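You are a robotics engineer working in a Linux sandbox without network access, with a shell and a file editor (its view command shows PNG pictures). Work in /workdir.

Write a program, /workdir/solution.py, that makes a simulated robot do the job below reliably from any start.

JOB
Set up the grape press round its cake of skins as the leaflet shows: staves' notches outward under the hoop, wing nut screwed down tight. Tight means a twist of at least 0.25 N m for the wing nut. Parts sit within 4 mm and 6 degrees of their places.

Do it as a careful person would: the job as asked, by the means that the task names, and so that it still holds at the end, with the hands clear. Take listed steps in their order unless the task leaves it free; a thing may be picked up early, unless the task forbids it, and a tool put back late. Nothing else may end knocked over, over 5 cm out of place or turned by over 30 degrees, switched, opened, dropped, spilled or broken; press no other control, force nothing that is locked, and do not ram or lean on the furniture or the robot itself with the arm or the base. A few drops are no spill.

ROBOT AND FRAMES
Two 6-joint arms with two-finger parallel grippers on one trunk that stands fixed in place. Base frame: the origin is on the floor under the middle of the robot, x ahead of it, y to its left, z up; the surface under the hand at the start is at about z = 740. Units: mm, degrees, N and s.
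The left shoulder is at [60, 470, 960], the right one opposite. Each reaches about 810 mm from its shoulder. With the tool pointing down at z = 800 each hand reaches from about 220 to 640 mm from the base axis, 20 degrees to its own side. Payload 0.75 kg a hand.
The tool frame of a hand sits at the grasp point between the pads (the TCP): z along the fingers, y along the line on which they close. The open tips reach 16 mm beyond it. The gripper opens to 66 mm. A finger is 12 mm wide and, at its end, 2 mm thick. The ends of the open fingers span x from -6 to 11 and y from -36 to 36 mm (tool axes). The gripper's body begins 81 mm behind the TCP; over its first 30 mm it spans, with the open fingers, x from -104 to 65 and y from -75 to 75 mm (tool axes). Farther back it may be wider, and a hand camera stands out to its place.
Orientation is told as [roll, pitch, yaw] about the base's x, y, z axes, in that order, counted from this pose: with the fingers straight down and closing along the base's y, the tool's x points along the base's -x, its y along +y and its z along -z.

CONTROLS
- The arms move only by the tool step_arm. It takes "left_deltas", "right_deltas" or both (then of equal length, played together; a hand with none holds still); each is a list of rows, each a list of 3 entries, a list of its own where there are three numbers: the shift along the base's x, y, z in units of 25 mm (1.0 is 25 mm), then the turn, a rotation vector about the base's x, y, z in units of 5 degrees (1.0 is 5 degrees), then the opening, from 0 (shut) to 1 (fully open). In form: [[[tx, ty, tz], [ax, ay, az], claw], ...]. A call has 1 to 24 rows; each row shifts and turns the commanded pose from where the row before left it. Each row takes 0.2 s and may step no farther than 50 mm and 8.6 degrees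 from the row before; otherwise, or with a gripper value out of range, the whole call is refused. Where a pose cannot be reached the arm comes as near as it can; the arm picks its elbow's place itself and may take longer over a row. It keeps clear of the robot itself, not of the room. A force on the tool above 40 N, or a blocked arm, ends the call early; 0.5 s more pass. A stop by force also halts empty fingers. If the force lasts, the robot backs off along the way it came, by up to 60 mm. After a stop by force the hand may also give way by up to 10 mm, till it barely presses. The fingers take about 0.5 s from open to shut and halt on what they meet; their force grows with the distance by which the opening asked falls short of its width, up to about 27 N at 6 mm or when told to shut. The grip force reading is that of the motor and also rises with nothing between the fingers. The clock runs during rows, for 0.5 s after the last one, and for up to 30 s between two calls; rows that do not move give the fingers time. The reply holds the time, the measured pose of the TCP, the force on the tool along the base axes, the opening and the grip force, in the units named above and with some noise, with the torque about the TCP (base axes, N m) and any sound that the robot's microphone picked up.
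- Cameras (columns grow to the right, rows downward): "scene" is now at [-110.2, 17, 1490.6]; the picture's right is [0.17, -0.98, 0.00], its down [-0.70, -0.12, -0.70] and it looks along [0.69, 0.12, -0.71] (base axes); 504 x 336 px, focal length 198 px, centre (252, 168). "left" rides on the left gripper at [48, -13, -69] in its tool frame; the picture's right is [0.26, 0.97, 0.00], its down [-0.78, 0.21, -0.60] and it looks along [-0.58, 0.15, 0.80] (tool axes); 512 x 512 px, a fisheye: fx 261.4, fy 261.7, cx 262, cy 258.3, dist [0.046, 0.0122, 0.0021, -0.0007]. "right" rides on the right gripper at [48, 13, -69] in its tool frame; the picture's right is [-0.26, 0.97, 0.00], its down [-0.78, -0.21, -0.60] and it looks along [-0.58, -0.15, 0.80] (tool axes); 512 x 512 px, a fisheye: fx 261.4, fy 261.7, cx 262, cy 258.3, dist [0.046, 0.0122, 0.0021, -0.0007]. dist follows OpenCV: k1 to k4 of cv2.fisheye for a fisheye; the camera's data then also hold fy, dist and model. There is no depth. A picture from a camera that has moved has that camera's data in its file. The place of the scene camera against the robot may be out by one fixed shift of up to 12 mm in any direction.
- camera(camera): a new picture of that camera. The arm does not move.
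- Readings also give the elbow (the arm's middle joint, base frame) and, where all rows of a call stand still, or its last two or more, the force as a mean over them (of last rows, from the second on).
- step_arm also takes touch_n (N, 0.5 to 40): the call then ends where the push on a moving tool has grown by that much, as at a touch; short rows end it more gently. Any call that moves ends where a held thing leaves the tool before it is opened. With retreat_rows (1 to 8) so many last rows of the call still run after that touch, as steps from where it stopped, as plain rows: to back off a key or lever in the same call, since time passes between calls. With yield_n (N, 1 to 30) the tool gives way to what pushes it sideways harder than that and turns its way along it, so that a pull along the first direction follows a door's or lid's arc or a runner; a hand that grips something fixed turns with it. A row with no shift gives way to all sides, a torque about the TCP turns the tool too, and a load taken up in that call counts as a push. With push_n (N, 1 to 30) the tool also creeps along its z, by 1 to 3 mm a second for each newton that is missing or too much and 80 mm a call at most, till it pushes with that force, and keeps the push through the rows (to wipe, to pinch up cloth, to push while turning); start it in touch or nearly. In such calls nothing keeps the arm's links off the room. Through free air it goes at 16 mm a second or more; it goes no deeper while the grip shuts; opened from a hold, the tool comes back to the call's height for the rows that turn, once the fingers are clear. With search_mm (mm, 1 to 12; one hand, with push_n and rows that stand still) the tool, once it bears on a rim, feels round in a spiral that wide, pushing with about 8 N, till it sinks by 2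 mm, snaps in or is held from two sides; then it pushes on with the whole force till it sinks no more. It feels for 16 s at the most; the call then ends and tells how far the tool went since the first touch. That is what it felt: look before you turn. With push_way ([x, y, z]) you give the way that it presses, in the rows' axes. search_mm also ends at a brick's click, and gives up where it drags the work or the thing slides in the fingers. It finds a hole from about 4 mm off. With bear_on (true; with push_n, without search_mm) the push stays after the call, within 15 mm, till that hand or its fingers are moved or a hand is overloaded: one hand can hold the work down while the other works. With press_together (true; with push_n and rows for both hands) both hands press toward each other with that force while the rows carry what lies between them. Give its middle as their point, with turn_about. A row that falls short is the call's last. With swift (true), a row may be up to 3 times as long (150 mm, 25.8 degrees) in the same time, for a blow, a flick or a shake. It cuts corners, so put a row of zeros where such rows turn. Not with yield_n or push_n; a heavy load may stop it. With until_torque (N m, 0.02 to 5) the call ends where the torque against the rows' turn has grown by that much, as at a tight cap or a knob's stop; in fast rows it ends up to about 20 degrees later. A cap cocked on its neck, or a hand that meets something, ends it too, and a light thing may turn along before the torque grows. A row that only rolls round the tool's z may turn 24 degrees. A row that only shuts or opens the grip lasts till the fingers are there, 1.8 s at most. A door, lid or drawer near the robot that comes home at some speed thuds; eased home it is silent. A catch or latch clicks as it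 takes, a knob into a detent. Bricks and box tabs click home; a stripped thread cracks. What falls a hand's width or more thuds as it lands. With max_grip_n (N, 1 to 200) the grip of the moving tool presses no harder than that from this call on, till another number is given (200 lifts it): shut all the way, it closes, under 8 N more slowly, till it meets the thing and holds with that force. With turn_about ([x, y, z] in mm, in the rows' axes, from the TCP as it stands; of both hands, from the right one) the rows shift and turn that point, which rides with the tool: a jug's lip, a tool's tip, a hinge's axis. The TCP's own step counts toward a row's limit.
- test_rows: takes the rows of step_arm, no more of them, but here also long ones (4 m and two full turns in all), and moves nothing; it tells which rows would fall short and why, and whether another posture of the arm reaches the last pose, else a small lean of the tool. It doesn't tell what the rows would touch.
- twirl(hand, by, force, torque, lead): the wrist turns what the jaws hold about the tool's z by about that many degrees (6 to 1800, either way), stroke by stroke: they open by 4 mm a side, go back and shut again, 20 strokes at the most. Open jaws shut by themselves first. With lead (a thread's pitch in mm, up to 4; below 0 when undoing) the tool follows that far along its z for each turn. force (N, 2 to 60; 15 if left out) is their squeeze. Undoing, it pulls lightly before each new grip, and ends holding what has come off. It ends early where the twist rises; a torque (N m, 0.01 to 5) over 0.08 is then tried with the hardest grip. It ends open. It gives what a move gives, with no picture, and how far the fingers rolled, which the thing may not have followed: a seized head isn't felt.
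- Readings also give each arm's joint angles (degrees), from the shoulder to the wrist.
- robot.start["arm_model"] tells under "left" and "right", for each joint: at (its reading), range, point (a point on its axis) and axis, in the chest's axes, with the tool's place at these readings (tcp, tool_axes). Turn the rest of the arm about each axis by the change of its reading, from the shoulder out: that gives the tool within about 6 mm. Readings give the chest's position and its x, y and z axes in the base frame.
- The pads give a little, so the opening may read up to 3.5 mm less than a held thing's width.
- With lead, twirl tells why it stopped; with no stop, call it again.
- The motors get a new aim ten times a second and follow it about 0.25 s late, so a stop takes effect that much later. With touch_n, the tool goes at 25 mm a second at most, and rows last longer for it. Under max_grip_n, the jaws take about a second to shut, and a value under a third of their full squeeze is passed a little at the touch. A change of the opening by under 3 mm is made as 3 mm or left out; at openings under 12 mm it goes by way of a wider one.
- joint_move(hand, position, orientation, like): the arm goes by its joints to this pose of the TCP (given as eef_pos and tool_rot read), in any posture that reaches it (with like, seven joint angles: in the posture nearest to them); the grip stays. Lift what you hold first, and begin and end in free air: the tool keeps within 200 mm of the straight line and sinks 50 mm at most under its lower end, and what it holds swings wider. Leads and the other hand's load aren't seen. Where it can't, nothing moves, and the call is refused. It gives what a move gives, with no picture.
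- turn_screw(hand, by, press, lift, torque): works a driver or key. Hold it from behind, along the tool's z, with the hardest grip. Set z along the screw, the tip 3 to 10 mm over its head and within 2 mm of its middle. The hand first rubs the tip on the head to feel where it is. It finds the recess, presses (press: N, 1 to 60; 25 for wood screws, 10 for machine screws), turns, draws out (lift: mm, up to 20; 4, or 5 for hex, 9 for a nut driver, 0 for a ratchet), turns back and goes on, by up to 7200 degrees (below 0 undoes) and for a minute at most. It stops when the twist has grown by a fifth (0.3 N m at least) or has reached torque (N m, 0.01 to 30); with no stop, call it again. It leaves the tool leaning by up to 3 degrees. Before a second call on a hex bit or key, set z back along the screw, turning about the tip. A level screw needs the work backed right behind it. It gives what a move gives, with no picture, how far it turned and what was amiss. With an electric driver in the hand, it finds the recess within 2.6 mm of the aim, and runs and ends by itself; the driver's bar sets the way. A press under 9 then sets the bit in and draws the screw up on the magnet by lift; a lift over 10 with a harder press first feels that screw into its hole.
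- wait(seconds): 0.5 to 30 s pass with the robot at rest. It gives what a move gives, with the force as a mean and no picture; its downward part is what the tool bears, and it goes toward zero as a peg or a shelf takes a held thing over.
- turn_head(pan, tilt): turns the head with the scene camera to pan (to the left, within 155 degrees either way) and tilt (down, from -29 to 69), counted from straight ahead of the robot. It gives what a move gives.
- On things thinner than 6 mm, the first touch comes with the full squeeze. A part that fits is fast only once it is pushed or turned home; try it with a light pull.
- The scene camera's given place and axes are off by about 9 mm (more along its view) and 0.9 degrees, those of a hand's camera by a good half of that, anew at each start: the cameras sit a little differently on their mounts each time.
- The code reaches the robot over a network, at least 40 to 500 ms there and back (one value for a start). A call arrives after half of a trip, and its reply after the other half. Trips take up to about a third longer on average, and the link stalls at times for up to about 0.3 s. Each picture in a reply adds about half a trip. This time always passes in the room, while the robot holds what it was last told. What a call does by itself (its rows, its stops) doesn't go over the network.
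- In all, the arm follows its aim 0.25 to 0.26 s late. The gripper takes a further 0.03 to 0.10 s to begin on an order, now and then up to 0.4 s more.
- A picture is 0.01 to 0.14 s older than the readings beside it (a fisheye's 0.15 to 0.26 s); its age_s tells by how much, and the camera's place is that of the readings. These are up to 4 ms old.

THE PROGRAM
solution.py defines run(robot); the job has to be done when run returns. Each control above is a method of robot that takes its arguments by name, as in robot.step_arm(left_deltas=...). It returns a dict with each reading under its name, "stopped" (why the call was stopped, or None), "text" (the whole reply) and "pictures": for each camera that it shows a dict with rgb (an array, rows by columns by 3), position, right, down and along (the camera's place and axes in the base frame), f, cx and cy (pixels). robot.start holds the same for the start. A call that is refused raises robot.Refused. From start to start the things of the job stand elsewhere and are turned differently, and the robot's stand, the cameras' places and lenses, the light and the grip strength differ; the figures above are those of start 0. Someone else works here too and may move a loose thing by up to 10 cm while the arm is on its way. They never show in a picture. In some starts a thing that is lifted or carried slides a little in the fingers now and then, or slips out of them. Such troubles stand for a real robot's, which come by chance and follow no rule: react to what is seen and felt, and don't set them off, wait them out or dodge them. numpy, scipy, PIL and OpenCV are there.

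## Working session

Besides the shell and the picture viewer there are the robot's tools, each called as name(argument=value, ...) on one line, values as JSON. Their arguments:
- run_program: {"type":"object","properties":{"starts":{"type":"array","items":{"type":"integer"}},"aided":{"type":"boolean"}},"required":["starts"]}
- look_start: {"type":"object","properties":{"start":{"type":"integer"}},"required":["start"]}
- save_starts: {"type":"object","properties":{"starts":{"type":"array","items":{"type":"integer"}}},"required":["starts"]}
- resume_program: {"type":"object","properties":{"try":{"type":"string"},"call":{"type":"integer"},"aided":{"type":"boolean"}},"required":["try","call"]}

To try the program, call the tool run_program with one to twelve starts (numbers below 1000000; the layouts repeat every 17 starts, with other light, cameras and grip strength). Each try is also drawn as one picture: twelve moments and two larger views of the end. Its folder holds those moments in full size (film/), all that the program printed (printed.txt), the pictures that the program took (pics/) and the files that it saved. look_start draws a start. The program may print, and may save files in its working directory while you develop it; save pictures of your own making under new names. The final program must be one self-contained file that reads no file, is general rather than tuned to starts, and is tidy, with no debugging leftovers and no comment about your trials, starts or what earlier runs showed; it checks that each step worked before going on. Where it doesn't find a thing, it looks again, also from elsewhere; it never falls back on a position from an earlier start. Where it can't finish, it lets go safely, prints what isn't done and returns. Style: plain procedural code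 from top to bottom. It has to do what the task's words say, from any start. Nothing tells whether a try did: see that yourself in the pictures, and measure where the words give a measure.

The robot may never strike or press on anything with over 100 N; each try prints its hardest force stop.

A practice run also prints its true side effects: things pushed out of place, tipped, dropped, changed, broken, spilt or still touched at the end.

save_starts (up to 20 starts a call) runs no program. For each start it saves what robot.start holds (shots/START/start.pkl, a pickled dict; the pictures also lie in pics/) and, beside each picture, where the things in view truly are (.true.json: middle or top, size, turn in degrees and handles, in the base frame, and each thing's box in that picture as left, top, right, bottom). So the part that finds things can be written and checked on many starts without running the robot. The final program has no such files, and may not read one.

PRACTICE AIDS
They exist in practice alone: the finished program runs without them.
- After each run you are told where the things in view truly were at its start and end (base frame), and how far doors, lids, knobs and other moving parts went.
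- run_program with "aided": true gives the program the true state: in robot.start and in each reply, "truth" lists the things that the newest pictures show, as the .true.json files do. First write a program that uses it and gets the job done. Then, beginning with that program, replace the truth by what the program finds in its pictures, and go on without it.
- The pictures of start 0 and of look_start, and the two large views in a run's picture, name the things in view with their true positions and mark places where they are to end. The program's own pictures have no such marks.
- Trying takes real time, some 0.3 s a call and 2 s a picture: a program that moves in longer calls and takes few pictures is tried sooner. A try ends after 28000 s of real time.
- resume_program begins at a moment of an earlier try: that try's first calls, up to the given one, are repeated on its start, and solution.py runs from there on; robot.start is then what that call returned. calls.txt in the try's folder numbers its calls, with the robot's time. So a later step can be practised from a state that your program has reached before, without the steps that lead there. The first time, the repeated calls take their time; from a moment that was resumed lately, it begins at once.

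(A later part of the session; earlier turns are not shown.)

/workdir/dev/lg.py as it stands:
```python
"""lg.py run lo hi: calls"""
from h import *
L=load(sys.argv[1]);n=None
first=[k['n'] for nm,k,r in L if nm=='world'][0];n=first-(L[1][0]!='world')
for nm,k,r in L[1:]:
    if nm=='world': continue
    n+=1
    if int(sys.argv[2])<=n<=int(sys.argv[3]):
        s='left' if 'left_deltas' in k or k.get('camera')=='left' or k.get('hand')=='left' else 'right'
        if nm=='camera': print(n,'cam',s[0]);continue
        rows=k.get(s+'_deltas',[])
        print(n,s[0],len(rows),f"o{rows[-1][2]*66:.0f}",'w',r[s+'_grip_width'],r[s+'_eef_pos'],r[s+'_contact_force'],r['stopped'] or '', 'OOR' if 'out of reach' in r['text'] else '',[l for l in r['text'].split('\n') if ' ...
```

```bash
cd /workdir; cat src/b_shapes.py src/e_motion.py src/g_plan.py
```

```text
# ------------------------------------------------------------------ shapes

ON_EDGE = spin(x=90)
SLOT_RADIUS, SLOT_FLOOR, SLOT_TOP = 61.2, 26.0, 41.3
CAKE_TOP, SPINDLE_TOP = 99.8, 201.0


def polygon(apothem, sides):
    a = (np.arange(sides) + 0.5) * 2 * np.pi / sides
    return apothem / np.cos(np.pi / sides) * np.c_[np.cos(a), np.sin(a)]


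def circle(radius, sides=32):
    return polygon(radius * (1 + np.cos(np.pi / sides)) / 2, sides)


def rect(x0, x1, y0, y1):
    y0, y1 = sorted((y0, y1))
    return np.array([[x0, y0], [x1, y0], [x1, y1], [x0, y1]], float)


def prism(bottom, z0, z1, stuff="", top=None, holes=(), frame=np.eye(4)):
    """A convex solid between two outlines, with its planes and its edges."""
    top = bottom if top is None else top
    low = apply(frame, np.c_[bottom, np.full(len(bottom), z0)])
    high = apply(frame, np.c_[top, np.full(len(top), z1)])
    low2, high2 = np.roll(low, -1, 0), np.roll(high, -1, 0)
    side = np.cross(low2 - low, high - low)
    side /= norm(side, axis=1)[:, None]
    up = np.tile(frame[:3, 2], (len(low), 1))
    normals = np.vstack([side, up[0], -up[0]])
    edges = [np.stack([low, low2, side, -up], 1), np.stack([high, high2, side, up], 1),
             np.stack([low, high, side, np.roll(side, 1, 0)], 1)]
    corners = np.vstack([low, high])
    middle = corners.mean(0)
    return SimpleNamespace(
        normals=normals, offsets=(normals * np.vstack([low, high[0], low[0]])).sum(1),
        edges=np.vstack(edges + [hole.edges for hole in holes]), stuff=stuff, holes=holes,
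        corners=corners, middle=middle, radius=norm(corners - middle, axis=1).max())


def placed(solid, T):
    """A copy of the solid, standing at the pose T."""
    normals, edges = solid.normals @ T[:3, :3].T, solid.edges @ T[:3, :3].T
    edges[:, :2] += T[:3, 3]
    return SimpleNamespace(
        normals=normals, offsets=solid.offsets + normals @ T[:3, 3], edges=edges,
        stuff=solid.stuff, holes=[placed(hole, T) for hole in solid.holes],
        middle=apply(T, solid.middle), radius=solid.radius)


def outside(solid, points):
    """How far the points lie outside the solid, its holes left aside."""
    return (points @ solid.normals.T - solid.offsets).max(-1)


def skin(solid, spacing):
    """Points spread over the surface of a solid."""
    low, high = np.split(solid.corners, 2)
    layers = np.linspace(0, 1, int(norm(high - low, axis=1).max() / spacing) + 2)
    rings = [low + share * (high - low) for share in layers]
    for cap in (low, high):
        middle = cap.mean(0)
        count = int(norm(cap - middle, axis=1).max() / spacing) + 1
        rings += [middle + share * (cap - middle) for share in np.arange(count) / count]
    points = np.vstack([np.linspace(a, b, int(norm(b - a) / spacing * 1.5) + 2)
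                        for ring in rings for a, b in zip(ring, np.roll(ring, -1, 0))])
    for hole in solid.holes:
        points = points[outside(hole, points) > 0.01]
    return points[np.unique(np.round(points / spacing), axis=0, return_index=True)[1]]


def kind(name, solids, rests=(np.eye(4),), turns=360, spacing=5.0):
    """A kind of thing. Rests are the ways it lies; turns is its period in yaw."""
    cloud = np.vstack([skin(solid, spacing) for solid in solids])
    middle = (cloud.min(0) + cloud.max(0)) / 2
    rests = [raised(R, -min(apply(R, s.corners)[:, 2].min() for s in solids)) for R in rests]
    return SimpleNamespace(
        name=name, solids=solids, stuff=solids[0].stuff, rests=rests, turns=turns, cloud=cloud,
        short=0, marks=cloud[::2], middle=middle, radius=norm(cloud - middle, axis=1).max(), grips=[])


def base_solids():
    basin = prism(circle(91.5, 48), SLOT_FLOOR, 39.5, top=circle(98.7, 48))
    slots = [prism(rect(55, 68, -19.2, 19.2), SLOT_FLOOR, SLOT_TOP, frame=spin(z=45 * k))
             for k in range(8)]
    return [prism(circle(95.8, 48), 14.6, 39.5, "red", top=circle(102.3, 48), holes=[basin]),
            prism(polygon(72.3, 8), SLOT_FLOOR, SLOT_TOP, "iron", holes=slots),
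            prism(circle(50.6), SLOT_TOP, CAKE_TOP, "cake"),
            prism(circle(7.5, 16), CAKE_TOP, 196.5, "steel"),
            prism(circle(7.5, 16), 196.5, SPINDLE_TOP, "steel", top=circle(6, 16))]


def stave_solids():
    neck = [[-6, 79], [1, 79], [1, 94], [-2.7, 102], [-6, 102]]
    return [prism(rect(-6, 6, -19, 19), 0, 79, "oak"), prism(neck, -19, 19, "oak", frame=ON_EDGE)]


def hoop_solids():
    ring = prism(polygon(67.4, 8), 0, 18, "iron", holes=[prism(polygon(62.6, 8), 0, 18)])
    return [ring] + [prism(rect(67.4, 90.5, -6.7, 6.7), 1, 17, "iron", frame=spin(z=a))
                     for a in (0, 180)]


def board_solids():
    arc = np.linspace(-1, 1, 17) * np.arccos(0.9 / 52.5)
    notch = prism(rect(0.9, 9.3, -9.3, 9.3), 0, 13)
    return [prism(52.5 * np.c_[np.cos(arc), np.sin(arc)], 0, 13, "pine", holes=[notch]),
            prism(rect(19, 33, -40, 40), 13, 35.5, "pine"),
            prism(rect(19, 33, 35.7, 40), 35.5, 41, "pine"),
            prism(rect(19, 33, -35.7, -40), 35.5, 41, "pine")]


def plate_solids():
    bore = [prism(circle(8.2, 16), 0, 20)]
    return [prism(circle(34), 0, 6, "red", holes=bore),
            prism(circle(17, 24), 6, 20, "red", holes=bore)]


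def nut_solids():
    boss = prism(circle(16.1, 24), 0, 19.5, "brass", holes=[prism(circle(8, 16), 0, 19.5)])
    wing = [[14, 2], [30, 12], [30, 34], [20, 34], [14, 18.6]]
    return [boss] + [prism(wing, -4.1, 4.1, "brass", frame=spin(z=a) @ ON_EDGE) for a in (0, 180)]


def fingertips(width):
    """The front wedges of both fingers, in the tool frame."""
    w = width / 2
    return [prism(rect(-16.7, 16.4, s * (w + 3.9), s * (w + 19.1)), -25, 16.7, "finger",
                  top=rect(-1.9, 7.9, s * (w - 0.2), s * (w + 1.5))) for s in (1, -1)]


def finger_roots(width):
    w = width / 2
    return [solid for s in (1, -1) for solid in (
        prism(rect(-28, 30, s * (w + 5), s * (w + 25)), -46, -25, "root",
              top=rect(-17.5, 21, s * (w + 3.5), s * (w + 20))),
        prism(rect(-28, 30, s * (w + 5), s * (w + 25)), -80, -46, "root"))]


HAND_BODY = [prism(rect(-27, 30, -75, 75), -102, -78), prism(rect(-104, -25, -24, 24), -135, -81),
             prism(rect(28, 65, -25, 25), -90, -63), prism(rect(-32, 32, -32, 32), -235, -100)]

BASE = kind("press base", base_solids(), turns=45, spacing=6)
BASE.rests, BASE.marks = [np.eye(4)], BASE.cloud[norm(BASE.cloud[:, :2], axis=1) > 80]
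STAVE = kind("stave", stave_solids(),
             [np.eye(4), spin(y=-90), spin(y=90), spin(x=90), spin(x=-90)])
HOOP = kind("hoop", hoop_solids(), turns=180)
BOARD = kind("half board", board_solids())
BLOCK = kind("block", [prism(rect(-49.6, 49.6, -11.55, 11.55), 0.4, 23.6, "dark")], turns=180)
BLOCK.rests = [np.eye(4)]
PLATE = kind("pressure plate", plate_solids(), turns=15)
NUT = kind("wing nut", nut_solids(), turns=180, spacing=4)
RACK_SLOTS = [pose((x, y, 5)) for x in (-78, -26, 26, 78) for y in (-37.5, 37.5)]
RACK_HOLES = [prism(rect(-6.5, 6.5, -19.5, 19.5), 0, 13, frame=slot) for slot in RACK_SLOTS]
RACK = kind("rack", [prism(rect(-105, 105, -70, 70), 0, 18, "rack", holes=RACK_HOLES)],
            turns=180, spacing=9)
LEAFLET = kind("leaflet", [prism(rect(0, 2, -211, 211), 0, 305, "paper", frame=spin(y=29))],
               spacing=10)
JUG = kind("jug", [prism(circle(47), 0, 183, "blue")], turns=15, spacing=10)
PLATFORM = kind("platform", [prism(rect(-200, 162, -700, 700), 700, 835)], spacing=200)
STOCK = [(LEAFLET, 1), (RACK, 1), (JUG, 1), (HOOP, 1), (PLATE, 1), (NUT, 1),
         (BOARD, 2), (STAVE, 8), (BLOCK, 2)]


# ------------------------------------------------------------------ moving

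OPEN = 66.0
FRICTION = np.array([0.12, 0.72, 0.4, 0.15, 0.15, 0.15])
JITTER = np.array([0.1, 0.15, 0.22, 0.35, 0.25, 0.4])


def read_pose(reply, side):
    roll, pitch, yaw = reply[side + "_tool_rot"]
    return pose(reply[side + "_eef_pos"], (0, 0, yaw)) @ spin(y=pitch) @ spin(x=roll) @ spin(y=180)


def take_readings(reply):
    for arm in world.arms:
        arm.read = joints_for(arm, read_pose(reply, arm.side))
        arm.width = reply[arm.side + "_grip_width"]


def new_arm(side, start):
    """An arm at its start. Its lag is how far the joints rest from their command."""
    sign = -1 if side == "left" else 1
    tool, shot = read_pose(start, side), start["pictures"][side]
    lens = np.eye(4)
    lens[:3] = np.transpose([shot["right"], shot["down"], shot["along"], shot["position"]])
    arm = SimpleNamespace(
        side=side, shoulder=np.array([60, -470 * sign, 960.0]),
        signs=np.array([sign, 1, 1, sign, 1, sign]), offsets=np.zeros(6), play=np.zeros(6),
        at=new_unknowns(OFFSET_SPREAD), play_at=new_unknowns(PLAY_SPREAD), way=np.zeros(6),
        command=pointing(tool[:3, 3] + 7 * UP, 0), opening=OPEN, white=None, held=None,
        adrift=False, knows_press=False)
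    arm.read = arm.read_at_picture = joints_for(arm, tool)
    arm.lag, arm.friction = arm.read - joints_for(arm, arm.command), FRICTION
    arm.lag_cov = np.array([np.diag([1, (friction / 4) ** 2]) for friction in FRICTION])
    arm.camera = new_thing(None, nudge(gap(inv(tool) @ lens)), arm, MOUNT_SPREAD)
    return arm


def row_to(arm, command):
    shift = command[:3, 3] - arm.command[:3, 3]
    turn = gap(command @ inv(arm.command))[3:]
    count = int(max(norm(shift) / 48, norm(turn) / 8.4)) + 1
    arm.command = command
    return [[(shift / count / 25).tolist(), (turn / count / 5).tolist(), arm.opening / OPEN]] * count


def send(arm, rows, **options):
    """Plays rows on one arm and tells why they were stopped, if they were."""
    for first in range(0, len(rows), 24):
        reply = world.robot.step_arm(**{arm.side + "_deltas": rows[first:first + 24]}, **options)
        take_readings(reply)
        world.reply = reply
        if reply["stopped"] or arm.side + " hand out of reach" in reply["text"]:
            arm.command, arm.adrift = tool_at(arm, arm.read - arm.lag), True
            arm.way = np.zeros(6)
            return reply["stopped"] or "out of reach"
    return None


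def learn_lag(arm, trail, shift):
    """Improves each joint's lag and friction from how far it trails its command."""
    surprise = trail - arm.lag + arm.friction * arm.way
    telling = (shift * arm.way > 0.15) | (surprise * arm.way < 0) | (np.abs(surprise) > 2 * arm.friction)
    slope = np.c_[np.ones(6), -arm.way]
    spread = np.einsum("jab,jb->ja", arm.lag_cov, slope)
    gain = telling[:, None] * spread / ((slope * spread).sum(1) + JITTER ** 2)[:, None]
    arm.lag, arm.friction = arm.lag + gain[:, 0] * surprise, arm.friction + gain[:, 1] * surprise
    arm.lag_cov = arm.lag_cov - gain[:, :, None] * spread[:, None]


def follow(arm, path, free=True, **options):
    """Leads the arm through true joint angles, allowing for its joints' sag and friction."""
    before = last = arm.read
    command, rows = joints_for(arm, arm.command), []
    for q in path:
        aim = q - arm.offsets - arm.play
        moving = np.abs(aim - last) > 0.06
        arm.way = np.where(moving, np.sign(aim - last), arm.way)
        command = np.where(moving, aim - arm.lag + arm.friction * arm.way, command)
        last = np.where(moving, aim, last)
        rows += row_to(arm, tool_at(arm, command))
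    stopped = send(arm, rows + row_to(arm, arm.command), **options)
    shift = arm.read - before
    arm.lag_cov[:, 0, 0] += (0.012 * norm(shift)) ** 2 + (JITTER / 4) ** 2
    if free and not stopped:
        if arm.adrift and norm(shift) > 3:
            command = arm.read - arm.lag + arm.friction * arm.way
            arm.command, arm.adrift = tool_at(arm, command), False
        learn_lag(arm, arm.read - command, shift)
    return stopped


def straight(arm, A, B, pace):
    """Joint angles along the straight way from A to B, a pace apart."""
    far = max(norm(B[:3, 3] - A[:3, 3]) / pace, norm(gap(inv(A) @ B)[3:]) / min(7, pace / 3))
    return [joints_for(arm, between(A, B, share)) for share in np.linspace(0, 1, int(far) + 2)[1:]]


def glide(arm, goal, pace=12, **options):
    return follow(arm, straight(arm, where(arm), goal, pace), **options)


def settle(arm, goal, slack=1.0, point=(0, 0, 0), weights=(1, 1, 1)):
    """Goes to a pose near by, and corrects until the point of the tool is within the slack."""
    for _ in range(5):
        here = where(arm)
        off = norm((apply(goal, point) - apply(here, point)) * weights)
        if off < slack and norm(gap(inv(here) @ goal)[3:]) < max(0.7, slack / 2):
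            return True
        if glide(arm, goal):
            return False
    return False


def set_opening(arm, opening, **options):
    arm.opening = float(np.clip(opening, 0, OPEN))
    return send(arm, row_to(arm, arm.command) * 3, **options)


# ------------------------------------------------------------------ choosing grips

PAD = np.array([3.0, 0.0, 10.5])
HOVER = 45.0


def grips(sites, azimuth, width, most_lean=60, cost=0.0, step=10):
    """Grips with level jaws at these sites, leaning about the line on which they close."""
    return [SimpleNamespace(tool=pointing(site, azimuth + flip, lean) @ pose(-PAD), width=width,
                            cost=cost + (lean / 45) ** 2 + (lean < -5) * 0.5 + off, least_room=1.5)
            for site, off in sites for flip in (0, 180)
            for lean in range(-most_lean, most_lean + 1, step)]


STAVE.grips = (
    grips([((-2.5, y, 91.5), abs(y) / 25) for y in (-8, 0, 8)], 90, 7)
    + grips([((0, 0, 70), 1)], 90, 12, 130, cost=2)
    + grips([((-2.5, 0, 88), 0), ((-3, 0, 70), 0.5), ((3, 0, 70), 0.5)], 0, 38, 130, cost=1))
STAVE_PUSHES = grips([((16, 0, 102), 0)], 90, 44)
HOOP.grips = [grip for side in (45, 90, 135) for grip in
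              grips([(apply(spin(z=side), (65, 0, 11)), 0)], side + 90, 4.8, 40, step=5)]
BOARD.grips = grips([((26, y, 25), abs(y) / 30) for y in (-24, -12, 0, 12, 24)], 90, 14)
BLOCK.grips = grips([((x, 0, 17), (x / 30) ** 2) for x in (-32, -22, -12, 0, 12, 22, 32)], 0, 24)
PLATE.grips = grips([((0, 0, 15.5), 0)], 0, 34, 50, step=5)
NUT.grips = grips([((0, 0, 11), 0)], 0, 32.2, 50, step=5)


def turned(sort, T, angle):
    """The pose T, turned about the upright through the thing's middle."""
    axis = pose(apply(T, sort.middle))
    return axis @ spin(z=angle) @ inv(axis) @ T


def grip_strain(frame, choices, lift):
    """For each arm and grip, the cost of holding a thing at this frame and above it."""
    tools = frame @ np.array([grip.tool for grip in choices])
    return np.array([np.maximum(strain(arm, tools), strain(arm, raised(tools, lift)))
                     for arm in world.arms])


def grip_costs(frame, choices, scene, play, lift=HOVER, own=()):
    """The same, with a cost for nearness to other things when the jaws have this play."""
    least = min(grip.least_room for grip in choices)
    cost = grip_strain(frame, choices, lift)
    tools = frame @ np.array([grip.tool for grip in choices])
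    widths = np.array([grip.width for grip in choices])
    for width in set(widths):
        points = hand_points(min(width + play, OPEN))
        which = np.flatnonzero((widths == width) & np.isfinite(cost).any(0))
        room = np.where(clearance(points, tools[which], list(own), FAR) > 0.8, FAR, -FAR)
        for height in (0, 14, 30, HOVER):
            left = room > least
            room[left] = np.minimum(room[left], clearance(
                points, raised(tools[which[left]], height), scene, floor=8))
        cost[:, which] += np.where(room > least, 8 / np.maximum(room, 1), np.inf)
    return cost


def pick_options(thing):
    """For each arm and grip, the least cost of taking the thing, and the turn that gives it."""
    sort, T = thing.kind, where(thing)
    turns = {0: 0}
    if sort is PLATE:
        turns = dict.fromkeys(range(0, 360, 15), 0)
    elif sort is HOOP:
        turns[180] = 0
    elif T[2, 2] > 0.9 and T[2, 3] < TABLE + 2.5:
        turns.update({-15: 1.5, 15: 1.5, -30: 4, 30: 4})
    scene = scene_without(thing)
    costs = np.array([extra + grip_costs(turned(sort, T, angle), sort.grips, scene,
                                         22 + abs(angle) * (extra > 0) / 2, own=[(sort, T)])
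                      for angle, extra in turns.items()])
    return costs.min(0) + [grip.cost for grip in sort.grips], np.array(list(turns))[costs.argmin(0)]


def resting_spots(sort, rest, scene):
    """Free places on the table where a thing could be set down in this way, at several yaws."""
    grid = np.mgrid[max(world.table_edge + 55, 260):620:30, -330:331:30].reshape(2, -1).T
    clouds = np.vstack([apply(T, other.cloud[::6]) for other, T in scene])
    clouds = clouds[clouds[:, 2] < TABLE + 130, :2]
    room = np.array([norm(clouds - spot, axis=1).min() for spot in grid])
    level = moved(rest, -apply(rest, sort.middle) * [1, 1, 0])
    spread = norm(apply(level, sort.cloud)[:, :2], axis=1).max()
    free = (room > spread + 14) & (grid[:, 0] > world.table_edge + spread + 10)
    return [pose((*spot, TABLE), (0, 0, yaw)) @ level
            for spot in grid[free] for yaw in range(0, 360, 20)]


def best_stopover(sort, rest, choices, before, after, scene):
    """Where to set a thing down, so that it can be taken again in a grip that suits its seat."""
    first = np.flatnonzero(np.isfinite(before).any(0))
    second = np.flatnonzero(np.isfinite(after).any(0))
    if not len(first) or not len(second):
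        return None
    before, given = before[:, first], [choices[i] for i in first]
    after = after[:, second] + [sort.grips[i].cost for i in second]
    wanted = [sort.grips[i] for i in second]
    spots = resting_spots(sort, rest, scene)
    hopes = [(before + grip_strain(spot, given, HOVER)).min()
             + (after + grip_strain(spot, wanted, HOVER)).min() for spot in spots]
    best = SimpleNamespace(cost=np.inf)
    for tried, index in enumerate(np.argsort(hopes)):
        if hopes[index] + 1.3 >= best.cost or (tried > 25 and best.cost < np.inf) or tried > 300:
            break
        spot = spots[index]
        down = before + grip_costs(spot, given, scene, 14)
        cost = down.min() + (after + grip_costs(spot, wanted, scene, 22, own=[(sort, spot)])).min()
        cost += sum(other is STAVE and norm((T - spot)[:3, 3]) < 110 for other, T in scene) / 2
        if cost < best.cost:
            side, grip = np.unravel_index(down.argmin(), down.shape)
            best = SimpleNamespace(cost=cost, side=side, grip=first[grip], spot=spot)
    return best if best.cost < np.inf else None


def plan_stopover(thing, choices, before, after):
    """A stopover upright or, failing that, one from which the thing can be stood upright."""
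    sort, scene = thing.kind, scene_without(thing)
    stop = best_stopover(sort, sort.rests[0], choices, before, after, scene)
    spots = resting_spots(sort, sort.rests[0], scene)[::7]
    if stop or not spots or not np.isfinite(after).any():
        return stop
    after = np.min([grip_strain(spot, sort.grips, HOVER) for spot in spots], 0)
    for index, grip in enumerate(sort.grips):
        points = hand_points(grip.width + 14)
        after[:, index] += 5 if height_of(points, (spots[0] @ grip.tool)[None]) > 15 else np.inf
    return best_stopover(sort, nearest_rest(sort, where(thing)), choices, before, after, scene)


def seat_costs(sort, seats, choices):
    """For each seat, arm and grip, the cost of bringing a thing there and seeing the press."""
    base, scene, costs = where(world.base), scene_without(), []
    lenses = np.array([[(grip.tool @ arm.camera.frame)[:3, 3] for grip in choices]
                       for arm in world.arms])
    for seat in seats:
        squint = np.maximum(70 - norm(apply(seat, lenses) - SPINDLE_TOP * UP, axis=2), 0) / 12
        costs.append(squint + grip_costs(raised(base @ seat, sort.short), choices, scene, 4,
                                         sort.lift - sort.short))
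    return np.array(costs)


def plan_move(sort, seats):
    """Which loose thing of this kind to take, and how, to fill one of these seats."""
    after = seat_costs(sort, seats, sort.grips).min(0)
    plans = []
    for thing in things_of(sort):
        if thing.parent is None:
            before, turns = pick_options(thing)
            before += thing.failures * world.dice.uniform(0, 4, before.shape)
            side, grip = np.unravel_index((before + after).argmin(), before.shape)
            plans.append(SimpleNamespace(thing=thing, before=before, turns=turns, spot=None,
                                         cost=(before + after).min(), side=side, grip=grip))
    if min((plan.cost for plan in plans), default=0) > 11:
        for plan in sorted(plans, key=lambda plan: plan.before.min())[:2]:
            stop = plan_stopover(plan.thing, sort.grips, plan.before, after)
            if stop and stop.cost + 5 < plan.cost:
                vars(plan).update(vars(stop), cost=stop.cost + 5)
    best = min(plans, key=lambda plan: plan.cost, default=None)
    if best is None or best.cost == np.inf:
        return None
    best.turn = best.turns[best.side, best.grip]
    best.arm, best.grip = world.arms[best.side], sort.grips[best.grip]
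    return best


# ------------------------------------------------------------------ where the parts belong

STAVE_SEATS = [spin(z=45 * k) @ pose((SLOT_RADIUS, 0, SLOT_FLOOR)) for k in range(8)]
HOOP_SEAT = pose((0, 0, SLOT_FLOOR + 80), (0, 0, 90))
BOARD_SEATS = [spin(z=yaw) @ pose((0.8, 0, CAKE_TOP)) for yaw in (90, -90)]
BLOCK_SEATS = [pose((x, 0, CAKE_TOP + 35.5), (0, 0, 90)) for x in (21.5, -21.5)]
PLATE_SEAT = pose((0, 0, CAKE_TOP + 59.5))
NUT_SEAT = pose((0, 0, SPINDLE_TOP - 8))
# How high above its seat a part first meets the press, how far it has to be lifted to come
# clear, where it is first brought, and how well it has to be lined up.
STAVE.lift, HOOP.short = 40, 25
HOOP.mouth, HOOP.lift, HOOP.approach, HOOP.slack = 22, 112, pose((0, 0, 112)), 1.5
BOARD.mouth, BOARD.lift, BOARD.approach, BOARD.slack = 30, 50, pose((22, 0, 50)), 1.0
BLOCK.mouth, BLOCK.lift, BLOCK.approach, BLOCK.slack = 6, 30, pose((0, 0, 82)), 1.0
PLATE.mouth, PLATE.lift, PLATE.approach, PLATE.slack = 44, 58, pose((0, 0, 58)), 0.8
NUT.mouth, NUT.lift, NUT.approach, NUT.slack = 8, 25, pose((0, 0, 25)), 0.8


def all_turns(seat, step):
    return [seat @ spin(z=yaw) for yaw in range(0, 360, step)]
```

```bash
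cd /workdir; cat src/h_look.py src/i_handle.py src/f_clear.py
```

```text
# ------------------------------------------------------------------ looking about

# Hand poses for the first look round, high over the table: place, azimuth, lean.
FIRST_VIEWS = [((330, 250, 1060), -45, 10), ((250, 200, 1010), -80, 0), ((450, 280, 1030), -65, 20),
               ((330, 130, 1060), -10, 15), ((300, 380, 1040), 0, 15)]
CELLS = np.mgrid[200:780:35, -620:621:35, TABLE + 15:TABLE + 16].reshape(3, -1).T


def visible(arm, tool, points, farthest, leaving=None):
    """Which of the points the arm's camera would see well from this tool pose."""
    to_camera = inv(tool @ arm.camera.frame)
    local = apply(to_camera, points)
    distance = norm(local, axis=1)
    scene = [(fingertips(OPEN) + finger_roots(OPEN), inv(arm.camera.frame)),
             (PLATFORM.solids, to_camera)]
    scene += [(thing.kind.solids, to_camera @ where(thing))
              for thing in world.things if thing is not leaving]
    unhidden = cast(scene, local / distance[:, None])[0] > distance - 15
    return unhidden & (local[:, 2] > 0.65 * distance) & (distance < farthest)


def find_press(pic):
    """Follows the press as a whole, or finds it anew, and then measures it part by part."""
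    base = world.base
    share, parts = in_sight(pic, base, 600), parts_on(base)
    if share < 0.1:
        return True
    if not track(pic, base, [doubt_of(base, [4, 4, 0, 0, 0, 3])], parts):
        if share < 0.4:
            return True
        say('  PRESS NOT SEEN')#DEV
        if not (track(pic, base, [doubt_of(base, [15, 15, 0, 0, 0, 8])] * 3, parts)
                or find_base(pic)):
            return False
    if parts and norm(middle_of(base) - where(pic.camera)[:3, 3]) < 330:
        for thing in [base] + [part for part in parts if part.kind is not STAVE]:
            track(pic, thing)
    return True


def unsettle_press():
    """After a touch, the parts on the press may lie a little differently."""
    for part in parts_on(world.base):
        if part.kind is not STAVE:
            loosen(part, [1, 1, 0, 0, 0, 1.5])


def look_round(arm):
    """Takes a picture and brings everything that it shows up to date."""
    pic = take_picture(arm)
    if find_press(pic):
        take_stock(pic)
        world.unseen &= ~visible(arm, where(arm), CELLS, 380)
    return pic


def clear_the_way(arm):
    return all(park(other) for other in world.arms if other is not arm)


def look_at(points, thing=None, arms=None):
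    """Takes a free hand's camera to where it sees most of the points, and looks."""
    middle, scene, views = points.mean(0), scene_without(), []
    for arm in arms or [arm for arm in world.arms if arm.held is None]:
        azimuths = heading(middle - arm.shoulder) + world.dice.uniform(-70, 70, 120)
        tools = np.array([
            pointing(middle, azimuth, world.dice.uniform(0, 60), world.dice.normal(0, 15))
            @ pose((0, 0, -world.dice.uniform(90, 260))) @ pose(turn=world.dice.normal(0, 10, 3))
            for azimuth in azimuths])
        tools = tools[(strain(arm, tools) < 1.5) & (height_of(hand_points(OPEN), tools) > OVERHEAD)]
        if len(tools):
            for tool in tools[clearance(hand_points(OPEN), tools, scene) >= AMPLE][:25]:
                share = visible(arm, tool, points, 400, thing).mean()
                bother = norm(tool[:3, 3] - middle) + 0.15 * norm((tool - where(arm))[:3, 3])
                views.append((bother / 600 - share, arm, tool))
    for _, arm, tool in sorted(views, key=lambda view: view[0])[:3]:
        if clear_the_way(arm) and travel(arm, tool):
            set_opening(arm, OPEN)
            return look_round(arm)
    return None


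def look_at_thing(thing):
    return look_at(apply(where(thing), thing.kind.cloud[::len(thing.kind.cloud) // 25]), thing)


def missing_kinds():
    return [sort for sort, count in STOCK if sort.grips and len(things_of(sort)) < count]


def doubtful_things():
    return [thing for thing in world.things if thing.kind.grips and thing.parent is None
            and (thing.sightings < 2 or (thing.kind is STAVE and thing.facing < SURE_OF_FACING))]


def complete_stock():
    """Looks closer at doubtful things and at unseen parts of the table, until all are found."""
    for _ in range(16):
        doubtful = [thing for thing in doubtful_things() if thing.visits < 2]
        if doubtful:
            doubtful[0].visits += 1
            look_at_thing(doubtful[0])
        elif missing_kinds():
            open_table = (CELLS[:, 0] > world.table_edge) & np.array(
                [min(norm(cell - arm.shoulder) for arm in world.arms) < 790 for cell in CELLS])
            for leaflet in things_of(LEAFLET):
                open_table &= apply(inv(where(leaflet)), CELLS)[:, 0] < 0
            if (world.unseen & open_table).sum() < 12:
                world.unseen[:] = True
            cells = CELLS[world.unseen & open_table]
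            near = norm(cells[:, None] - cells, axis=2) < 110
            group = near[(near.sum(1) * world.dice.uniform(0.7, 1, len(cells))).argmax()]
            look_at(cells[group])
        else:
            break
    return not missing_kinds()


def first_look():
    """Calibrates both hands against the press, and finds the parts."""
    for arm in world.arms:
        clear_the_way(arm)
        side, found = np.sign(arm.shoulder[1]), 0
        for place, azimuth, lean in FIRST_VIEWS:
            tool = pointing(np.array(place) * [1, side, 1], azimuth * side, lean)
            follow(arm, joint_steps([true_joints(arm), joints_for(arm, tool)]))
            if found >= 2:
                look_round(arm)
                continue
            pic = take_picture(arm)
            if not found:
                calibrate_mount(pic)
            found += (found and track(pic, world.base)) or find_base(pic)
        arm.knows_press = found > 0
    return all(arm.knows_press for arm in world.arms) and complete_stock()


# ------------------------------------------------------------------ taking and setting down

def call_in_doubt(thing):
    """Has a loose thing looked at again before it is trusted."""
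    thing.sightings, thing.visits = 1, 0
    world.unseen[:] = True


def still_there(pic, thing):
    """Measures a loose thing anew, and tells whether it is still about where it was."""
    before = where(thing)
    loosen(thing, [1.5, 1.5, 0.3, 0.2, 0.2, 1.5])
    if not track(pic, thing, [doubt_of(thing, [7, 7, 0.3, 0.2, 0.2, 8])]):
        call_in_doubt(thing)
        return False
    change = gap(inv(before) @ where(thing))
    return norm(change[:3]) < 12 and norm(change[3:]) < 15


def rise(arm, height):
    """Lifts the hand straight up, and toward the shoulder where the arm is too short for that."""
    inward = (arm.shoulder - where(arm)[:3, 3]) * [1, 1, 0]
    goals = [moved(where(arm), height * (UP + share * inward / norm(inward)))
             for share in (0, 0.15, 0.3, 0.6, 1)]
    return not glide(arm, next((goal for goal in goals if reachable(arm, goal)), goals[-1]), 8)


def pick(plan):
    """Takes a thing as planned, and tells whether it is in the hand."""
    arm, thing, grip = plan.arm, plan.thing, plan.grip

    def goal(height):
        return raised(turned(thing.kind, where(thing), plan.turn) @ grip.tool, height)

    opening = grip.width + 22 + abs(plan.turn) * (thing.kind not in (PLATE, HOOP)) / 2
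    clear_the_way(arm)
    set_opening(arm, min(opening, arm.opening))
    if not travel(arm, goal(HOVER)):
        return False
    set_opening(arm, opening)
    pic = take_picture(arm)
    if not (find_press(pic) and still_there(pic, thing)):
        return False
    settle(arm, goal(22), 2.5, PAD)
    if not still_there(take_picture(arm), thing):
        rise(arm, HOVER - 22)
        return False
    settle(arm, goal(5), 2, PAD)
    track(take_picture(arm), thing, [doubt_of(thing, [3, 3, 0.3, 0.2, 0.2, 3])])
    settle(arm, goal(0), 1.2, PAD)
    miss = gap(inv(where(arm)) @ goal(0)) * [1, 0, 1, 0, 1, 0]
    set_opening(arm, 0)
    set_opening(arm, 0)
    if not -4.5 < arm.width - grip.width < 2.5:
        set_opening(arm, grip.width + 22)
        rise(arm, HOVER)
        return False
    lift = HOVER if where(thing)[2, 3] < TABLE + 60 else thing.kind.lift
    put(thing, where(arm) @ nudge(miss) @ inv(grip.tool), arm, [1.5, 1.5, 1.5, 2.5, 2.5, 2.5])
    arm.held, arm.grip = thing, grip
    if not (rise(arm, lift) and see_held(arm)):
        return False
    if lift == HOVER and distance_to(thing.kind, apply(inv(thing.frame), [PAD]))[0] > 0:
        say('  SLID')#DEV
        set_down(arm, resting(thing.kind, where(thing)))
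    return arm.held is not None


def slide_of(arm, size):
    """The covariance of a slide between the jaws, in the held thing's frame."""
    A = adjoint(inv(arm.held.frame) @ pose(PAD))
    return A @ np.diag(np.square([size, 0.15, size, 0.25, 2.5 * size, 0.25])) @ A.T


def see_held(arm, slide=0.3):
    """Measures the held thing and the press in one picture."""
    if arm.width < 2.5:
        return False
    pic = take_picture(arm)
    loosen(world.base, [0.3, 0.3, 0, 0, 0, 0.2])
    world.cov[arm.held.at, arm.held.at] += slide_of(arm, slide)
    seen = track(pic, arm.held, [slide_of(arm, 3)]) or track(pic, arm.held, [slide_of(arm, 9)] * 2)
    return find_press(pic) and seen


def held_grip(arm):
    return SimpleNamespace(tool=inv(arm.held.frame), width=arm.grip.width, cost=0, least_room=-1)


def tool_for(arm, place):
    """The tool pose that puts the held thing at this place of the press."""
    return where(world.base) @ place @ inv(arm.held.frame)


def error_from(arm, place):
    return gap(inv(where(world.base) @ place) @ where(arm.held))


def align(arm, place, slack):
    """Brings the held thing to a place of the press, by sight."""
    for _ in range(4):
        settle(arm, tool_for(arm, place), slack, arm.held.frame[:3, 3], (1, 1, 0.5))
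        if not see_held(arm):
            return False
        error = error_from(arm, place)
        if norm(error[:2]) < slack and abs(error[2]) < 2 * slack and norm(error[3:]) < 1 + slack / 2:
            break
    return True


def feed(arm, places, pace=1.5):
    """Leads the held thing slowly through places of the press, where it may touch."""
    tools = [where(arm)] + [tool_for(arm, place) for place in places]
    path = [q for A, B in zip(tools, tools[1:]) for q in straight(arm, A, B, pace)]
    return not follow(arm, path, free=False)


def let_go(arm, play):
    """Opens the jaws, as far as the play or the room allows, and lifts the hand off the thing."""
    thing, scene = arm.held, scene_without()
    tools = np.array([raised(where(arm), height) for height in (0, 15, 30)])
    while play > 6 and clearance(hand_points(arm.grip.width + play), tools, scene, 8).min() < 1.5:
        play -= 2
    put(thing, where(thing), None, [2, 2, 2, 2, 2, 2])
    unsettle_press()
    arm.held = None
    set_opening(arm, arm.grip.width + play)
    rise(arm, HOVER)
    return thing


def set_down(arm, spot):
    """Stands the held thing on the table, without pressing: a stave tips at a touch."""
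    def goal(height):
        return raised(spot, height) @ inv(arm.held.frame)

    if norm((where(arm.held) - spot)[:2, 3]) > 15 and not travel(arm, goal(HOVER)):
        return False
    see_held(arm)
    settle(arm, goal(10), 2)
    see_held(arm)
    if arm.width < 2.5:
        return False
    settle(arm, goal(2.2), 1.2, arm.held.frame[:3, 3])
    say('  before release',gap(inv(spot)@where(arm.held)),force(arm))#DEV
    thing = let_go(arm, 20)
    put(thing, spot, None, [3, 3, 0.3, 0.2, 0.2, 3])
    return still_there(take_picture(arm), thing)


# ------------------------------------------------------------------ keeping clear

FAR, AMPLE, OVERHEAD = 30.0, 12.0, 115.0
FINGER_POINTS = np.vstack([skin(fingertips(0)[0], 5)] + [skin(s, 10) for s in finger_roots(0)[:2]])
BODY_POINTS = np.vstack([skin(solid, 16) for solid in HAND_BODY])


def hand_points(opening):
    finger = FINGER_POINTS + [0, opening / 2, 0]
    return np.vstack([finger, finger * [1, -1, 1], BODY_POINTS])


def scene_without(*left_out):
    """The kinds and poses of the things that are not in a hand."""
    return [(thing.kind, where(thing)) for thing in world.things
            if not is_arm(thing.parent) and not any(thing is other for other in left_out)]


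def distance_to(sort, points):
    distance = np.full(len(points), FAR)
    for solid in sort.solids:
        apart = outside(solid, points)
        if sort is HOOP and solid.holes:
            hole = solid.holes[0]
            apart = np.maximum(apart, (hole.offsets - points @ hole.normals.T)[:, :-2].min(1))
        distance = np.minimum(distance, apart)
    return distance


def clearances(points, tools, scene, floor=0.0):
    """How far points of the tool keep from the table and from each thing, at each pose.

    Points far behind the fingertips need more room. The table counts as lower by the floor.
    """
    swept = points @ tools[:, :3, :3].transpose(0, 2, 1) + tools[:, None, :3, 3]
    worth = 1 / np.clip(1 + (10 - points[:, 2]) / 50, 1, 2.5)
    low, high = swept.min(1), swept.max(1)
    above = ((swept[..., 2] - TABLE) * worth).min(1)
    rooms = np.full((len(scene) + 2, len(tools)), AMPLE)
    rooms[-1] = np.minimum(above + floor * (above > 0.5), AMPLE)
    for room, (sort, T) in zip(rooms, scene + [(PLATFORM, np.eye(4))]):
        cloud = apply(T, sort.cloud)
        a, b = cloud.min(0) - FAR, cloud.max(0) + FAR
        rows = np.flatnonzero(((high > a) & (low < b)).all(1) & (above > -5))
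        i, j = np.nonzero(((swept[rows] > a) & (swept[rows] < b)).all(2))
        apart = distance_to(sort, apply(inv(T), swept[rows[i], j]))
        np.minimum.at(room, rows[i], apart * worth[j])
    return rooms


def clearance(points, tools, scene, floor=0.0):
    return clearances(points, tools, scene, floor).min(0)


def height_of(points, tools):
    """How high over the table the lowest of these points is at each pose."""
    return (tools[:, 2, :3] @ points.T).min(1) + tools[:, 2, 3] - TABLE


def forearm_clear(arm, tools):
    """Whether the forearm keeps off the spindle at these tool poses."""
    swivel, lift = np.moveaxis(np.radians(joints_for(arm, tools) * arm.signs)[..., :2], -1, 0)
    lift = lift + np.arctan2(UPPER_ARM[0], UPPER_ARM[2])
    elbow = norm(UPPER_ARM) * np.stack(
        [np.sin(lift) * np.cos(swivel), np.sin(lift) * np.sin(swivel), np.cos(lift)], -1)
    along = wrist_of(arm, tools) - elbow
    top = apply(where(world.base), (0, 0, SPINDLE_TOP)) - arm.shoulder - elbow
    share = np.clip((top * along).sum(-1, keepdims=True) / FOREARM ** 2, 0, 1)
    return norm(top - share * along, axis=-1) > 55


def strain(arm, tools):
    """A cost that grows toward the limits of the arm and is endless beyond them."""
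    q = joints_for(arm, tools) - arm.offsets
    spare = np.minimum(q - JOINT_LOW, JOINT_HIGH - q)
    reach = norm(wrist_of(arm, tools), axis=-1)
    cost = np.square(np.maximum(1 - spare / 25, 0)).sum(-1) * 2 + np.maximum(reach / 60 - 8.7, 0) ** 2
    return np.where((spare.min(-1) > 3) & (reach < REACH - 5) & forearm_clear(arm, tools), cost, np.inf)


def carried_points(arm):
    points = hand_points(arm.width)
    if arm.held is None:
        return points
    return np.vstack([points, apply(arm.held.frame, arm.held.kind.marks)])


def joint_steps(corners, pace=4.0):
    """Joint angles from corner to corner, slower at both ends."""
    corners = np.array(corners)
    run = np.r_[0, np.cumsum(np.abs(np.diff(corners, axis=0) * [2, 2, 1.5, 1, 1, 0.6]).max(1))]
    share = np.linspace(0, 1, int(run[-1] / pace / 1.3) + 3)[1:]
    share -= 0.6 * np.sin(2 * np.pi * share) / (2 * np.pi)
    return np.transpose([np.interp(share * run[-1], run, column) for column in corners.T])


def detour(arm, T):
    """Joint angles for some pose above T and nearer to the shoulder."""
    while True:
        inward = (arm.shoulder - T[:3, 3]) * [1, 1, 0] * world.dice.uniform(0, 0.55) ** 2
        shift = inward + world.dice.normal(0, 25, 3) + world.dice.uniform(30, 190) * UP
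        via = moved(T, shift) @ pose(turn=world.dice.normal(0, 8, 3))
        if reachable(arm, via) or world.dice.random() < 0.02:
            return np.clip(joints_for(arm, via), JOINT_LOW + arm.offsets, JOINT_HIGH + arm.offsets)


def route(arm, goal):
    """The shortest of many ways that keeps well clear of everything, and if it can, above it."""
    here, start, end = where(arm), true_joints(arm), joints_for(arm, goal)
    points, scene = carried_points(arm), scene_without()
    ways = [[start, end]]
    for _ in range(30):
        first, last = detour(arm, here), detour(arm, goal)
        ways += [[start, first, end], [start, last, end], [start, first, last, end]]
    ends = np.array([here, goal])
    given, heights = clearances(points, ends, scene), height_of(points, ends)
    given = np.minimum(given, np.maximum(given.min(0), 3))[:, None]
    best, least = None, np.inf
    for steps in sorted(map(joint_steps, ways), key=len):
        tools = np.array([tool_at(arm, q) for q in steps])
        away = tools[:, None, :3, 3] - ends[:, :3, 3]
        high = np.minimum((heights - 15 + norm(away[..., :2], axis=2)).min(1), OVERHEAD)
        fault = max((high - height_of(points, tools)).max(), 0) / 25
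        if fault < least and forearm_clear(arm, tools).all():
            needed = np.minimum((given - 1 + norm(away, axis=2) / 10).min(2), AMPLE)
            lack = max((needed - clearances(points, tools, scene)).max(), 0)
            if lack < 3 and fault + lack < least:
                best, least = steps, fault + lack
    return best


def travel(arm, goal):
    """Takes the arm to a pose by a clear way, and tells whether it got there."""
    steps = route(arm, goal)
    return steps is not None and not follow(arm, steps)


def park(arm):
    spot = pointing((250, np.sign(arm.shoulder[1]) * 440, 1090), 0)
    return norm((where(arm) - spot)[:3, 3]) < 40 or travel(arm, spot)
```

```bash
cd /workdir; tail -32 runs/033_start34/out.txt | cut -c1-200; cd dev; python3 lg.py 033:34 905 935 | cut -c1-220
```

```text
[723 1418s] checkpoint plate0
[723 1418s] pressure plate right 34 lean 25.0 turn 105 cost 2.1  [ 359.  -414.1  750. ]
[742 1446s]   pick True 33.5 [ 0.2  0.  -0.6  0.6  0.3  1.4]
[750 1460s]   aligned [ 0.1 -0.1 49.5 -0.2  0.1 -0.1] [-3.3 -6.1 -2.9] [ 0.3  0.1 -0.7  0.7  0.6  1.4]
[752 1464s]   lower 37 [ 0.8  0.6 38.6] [ 0.7  0.7 38.4 -0.  -0.1 -0.1] [-0.7  0.   1.7]
[754 1469s]   lower 18 [ 0.4 -0.1 19.6] [ 0.6  0.1 19.   0.   0.  -0.1] [-0.3  1.1  0. ]
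[756 1474s]   lower -1 [ 0.7 -0.7  0.7] [ 0.6 -0.5  0.4  0.   0.5 -0. ] [-0.4  0.2  2.5]
[759 1478s]   seated? [ 0.4 -0.5  0.3 -0.5 -1.   0.3] ('true-base', array([  1.,   0., 170.]), 141.0, 0, 'est', array([  0.6,   0.3, 169.6]))
[759 1478s] checkpoint nut0
[759 1478s] wing nut left 32.2 lean 20.0 turn 0 cost 2.2  [517.1 248.9 757. ]
[776 1508s]   pick True 31.2 [ 0.9  0.2  0.3  0.   0.  -0.3]
[784 1519s]   aligned [-0.1 -0.3 14.4 -0.1 -0.   0.6] [ 1.3 -1.  -2.6] [ 1.3  0.1  0.8 -1.2  0.1 -3.6]
[786 1524s]   pressed [-0.7  0.3  0.1  0.1  0.3  0.3] [ 0.2  0.  -0.3] [ 1.3  0.1  0.8 -1.4 -0.1 -4. ]
[789 1528s]   seated? [-0.4  0.2 -0.7 -0.4  0.2  0.4] ('true-base', array([  0.,   0., 209.]), -50.0, 0, 'est', array([  0.1,  -0. , 209.3]))
[922 1886s]   nut not seen
[928 1897s]   nut not seen
[934 1911s]   nut not seen
[940 1925s]   nut not seen
[946 1939s]   nut not seen
[952 1949s]   nut not seen
[958 1964s]   nut not seen
[964 1979s]   nut not seen
[970 1992s]   nut not seen
[976 2004s]   nut not seen
[982 2019s]   nut not seen
[988 2032s]   nut not seen
[994 2048s]   nut not seen
[1000 2059s]   nut not seen
[1006 2072s]   nut not seen
Not done: tightening the nut
[1012 2087s] base [419.   3.] -100.0 est[-2.1 -6.3] 60/2 60/0 61/0 61/0 60/0 61/0 61/0 61/0 hoop(0,0,115,0,0) board(-1,-25,120,0,0) block(-20,4,148,0,0) board(1,30,120,-1,0) block(22,3,148,0,0) plate(
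[1012 2087s] real 2134 cpu 188
905 l 7 o44 w 44.5 [421.0, 2.9, 947.3] [2.2, -1.6, 3.0]   
906 l 8 o44 w 44.2 [418.3, 3.4, 946.6] [-2.5, 3.7, 0.3]   
907 l 5 o44 w 44.2 [412.6, 10.3, 989.4] [0.8, -1.2, -1.8]   
908 l 24 o44 w 44.2 [412.1, 10.7, 991.2] [6.4, -7.9, 1.7]   
909 l 13 o44 w 44.2 [413.2, 12.1, 993.4] [3.8, -5.1, -0.7]   
910 cam l
911 l 6 o44 w 44.2 [415.2, 1.2, 946.5] [-4.1, 4.2, -1.2]   
912 l 2 o44 w 44.2 [416.8, -0.9, 949.0] [5.0, -4.9, -1.2]   
913 l 2 o44 w 44.2 [417.9, 1.1, 950.6] [4.4, -5.5, -1.5]   
914 l 24 o44 w 44.2 [419.0, 4.0, 959.1] [3.7, -6.7, 2.3]   
915 l 24 o44 w 44.2 [413.5, 0.4, 965.8] [-4.3, 2.6, -2.3]   
916 l 24 o44 w 43.7 [398.4, -9.8, 964.4] [-6.8, 2.6, -0.9]   
917 l 7 o44 w 44.2 [420.5, 7.2, 963.8] [-1.3, 2.0, -0.4]   
918 l 9 o44 w 44.2 [423.9, 9.2, 966.6] [-3.9, 7.3, -1.8]   
919 l 5 o44 w 44.2 [410.5, 15.8, 1012.9] [1.9, -2.7, -1.2]   
920 l 24 o44 w 44.2 [412.5, 11.3, 999.1] [6.5, -7.6, 2.1]   
921 l 13 o44 w 44.2 [415.1, 11.0, 995.2] [4.7, -6.5, 0.8]   
922 cam l
923 l 11 o44 w 44.2 [350.3, -9.0, 1013.8] [2.0, -7.1, 1.3]   
924 l 3 o66 w 66.0 [350.6, -8.8, 1014.2] [3.5, -7.4, 0.9]   
925 cam l
926 l 3 o44 w 43.9 [350.8, -8.7, 1015.1] [1.6, -5.7, -0.4]   
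927 l 11 o44 w 43.9 [413.1, 11.3, 989.9] [-5.5, 7.4, -2.6]   
928 cam l
929 l 17 o44 w 43.9 [375.3, 28.2, 1008.4] [3.6, -5.0, 0.0]   
930 l 3 o66 w 66.0 [375.2, 28.2, 1008.6] [1.7, -3.8, -0.4]   
931 cam l
932 l 3 o44 w 43.9 [375.4, 28.6, 1009.2] [3.0, -4.7, 0.4]   
933 l 17 o44 w 43.9 [411.6, 10.3, 991.2] [-4.3, 6.2, -2.5]   
934 cam l
935 l 17 o44 w 43.9 [382.4, 42.9, 1001.8] [3.0, -5.4, 0.8]   
```

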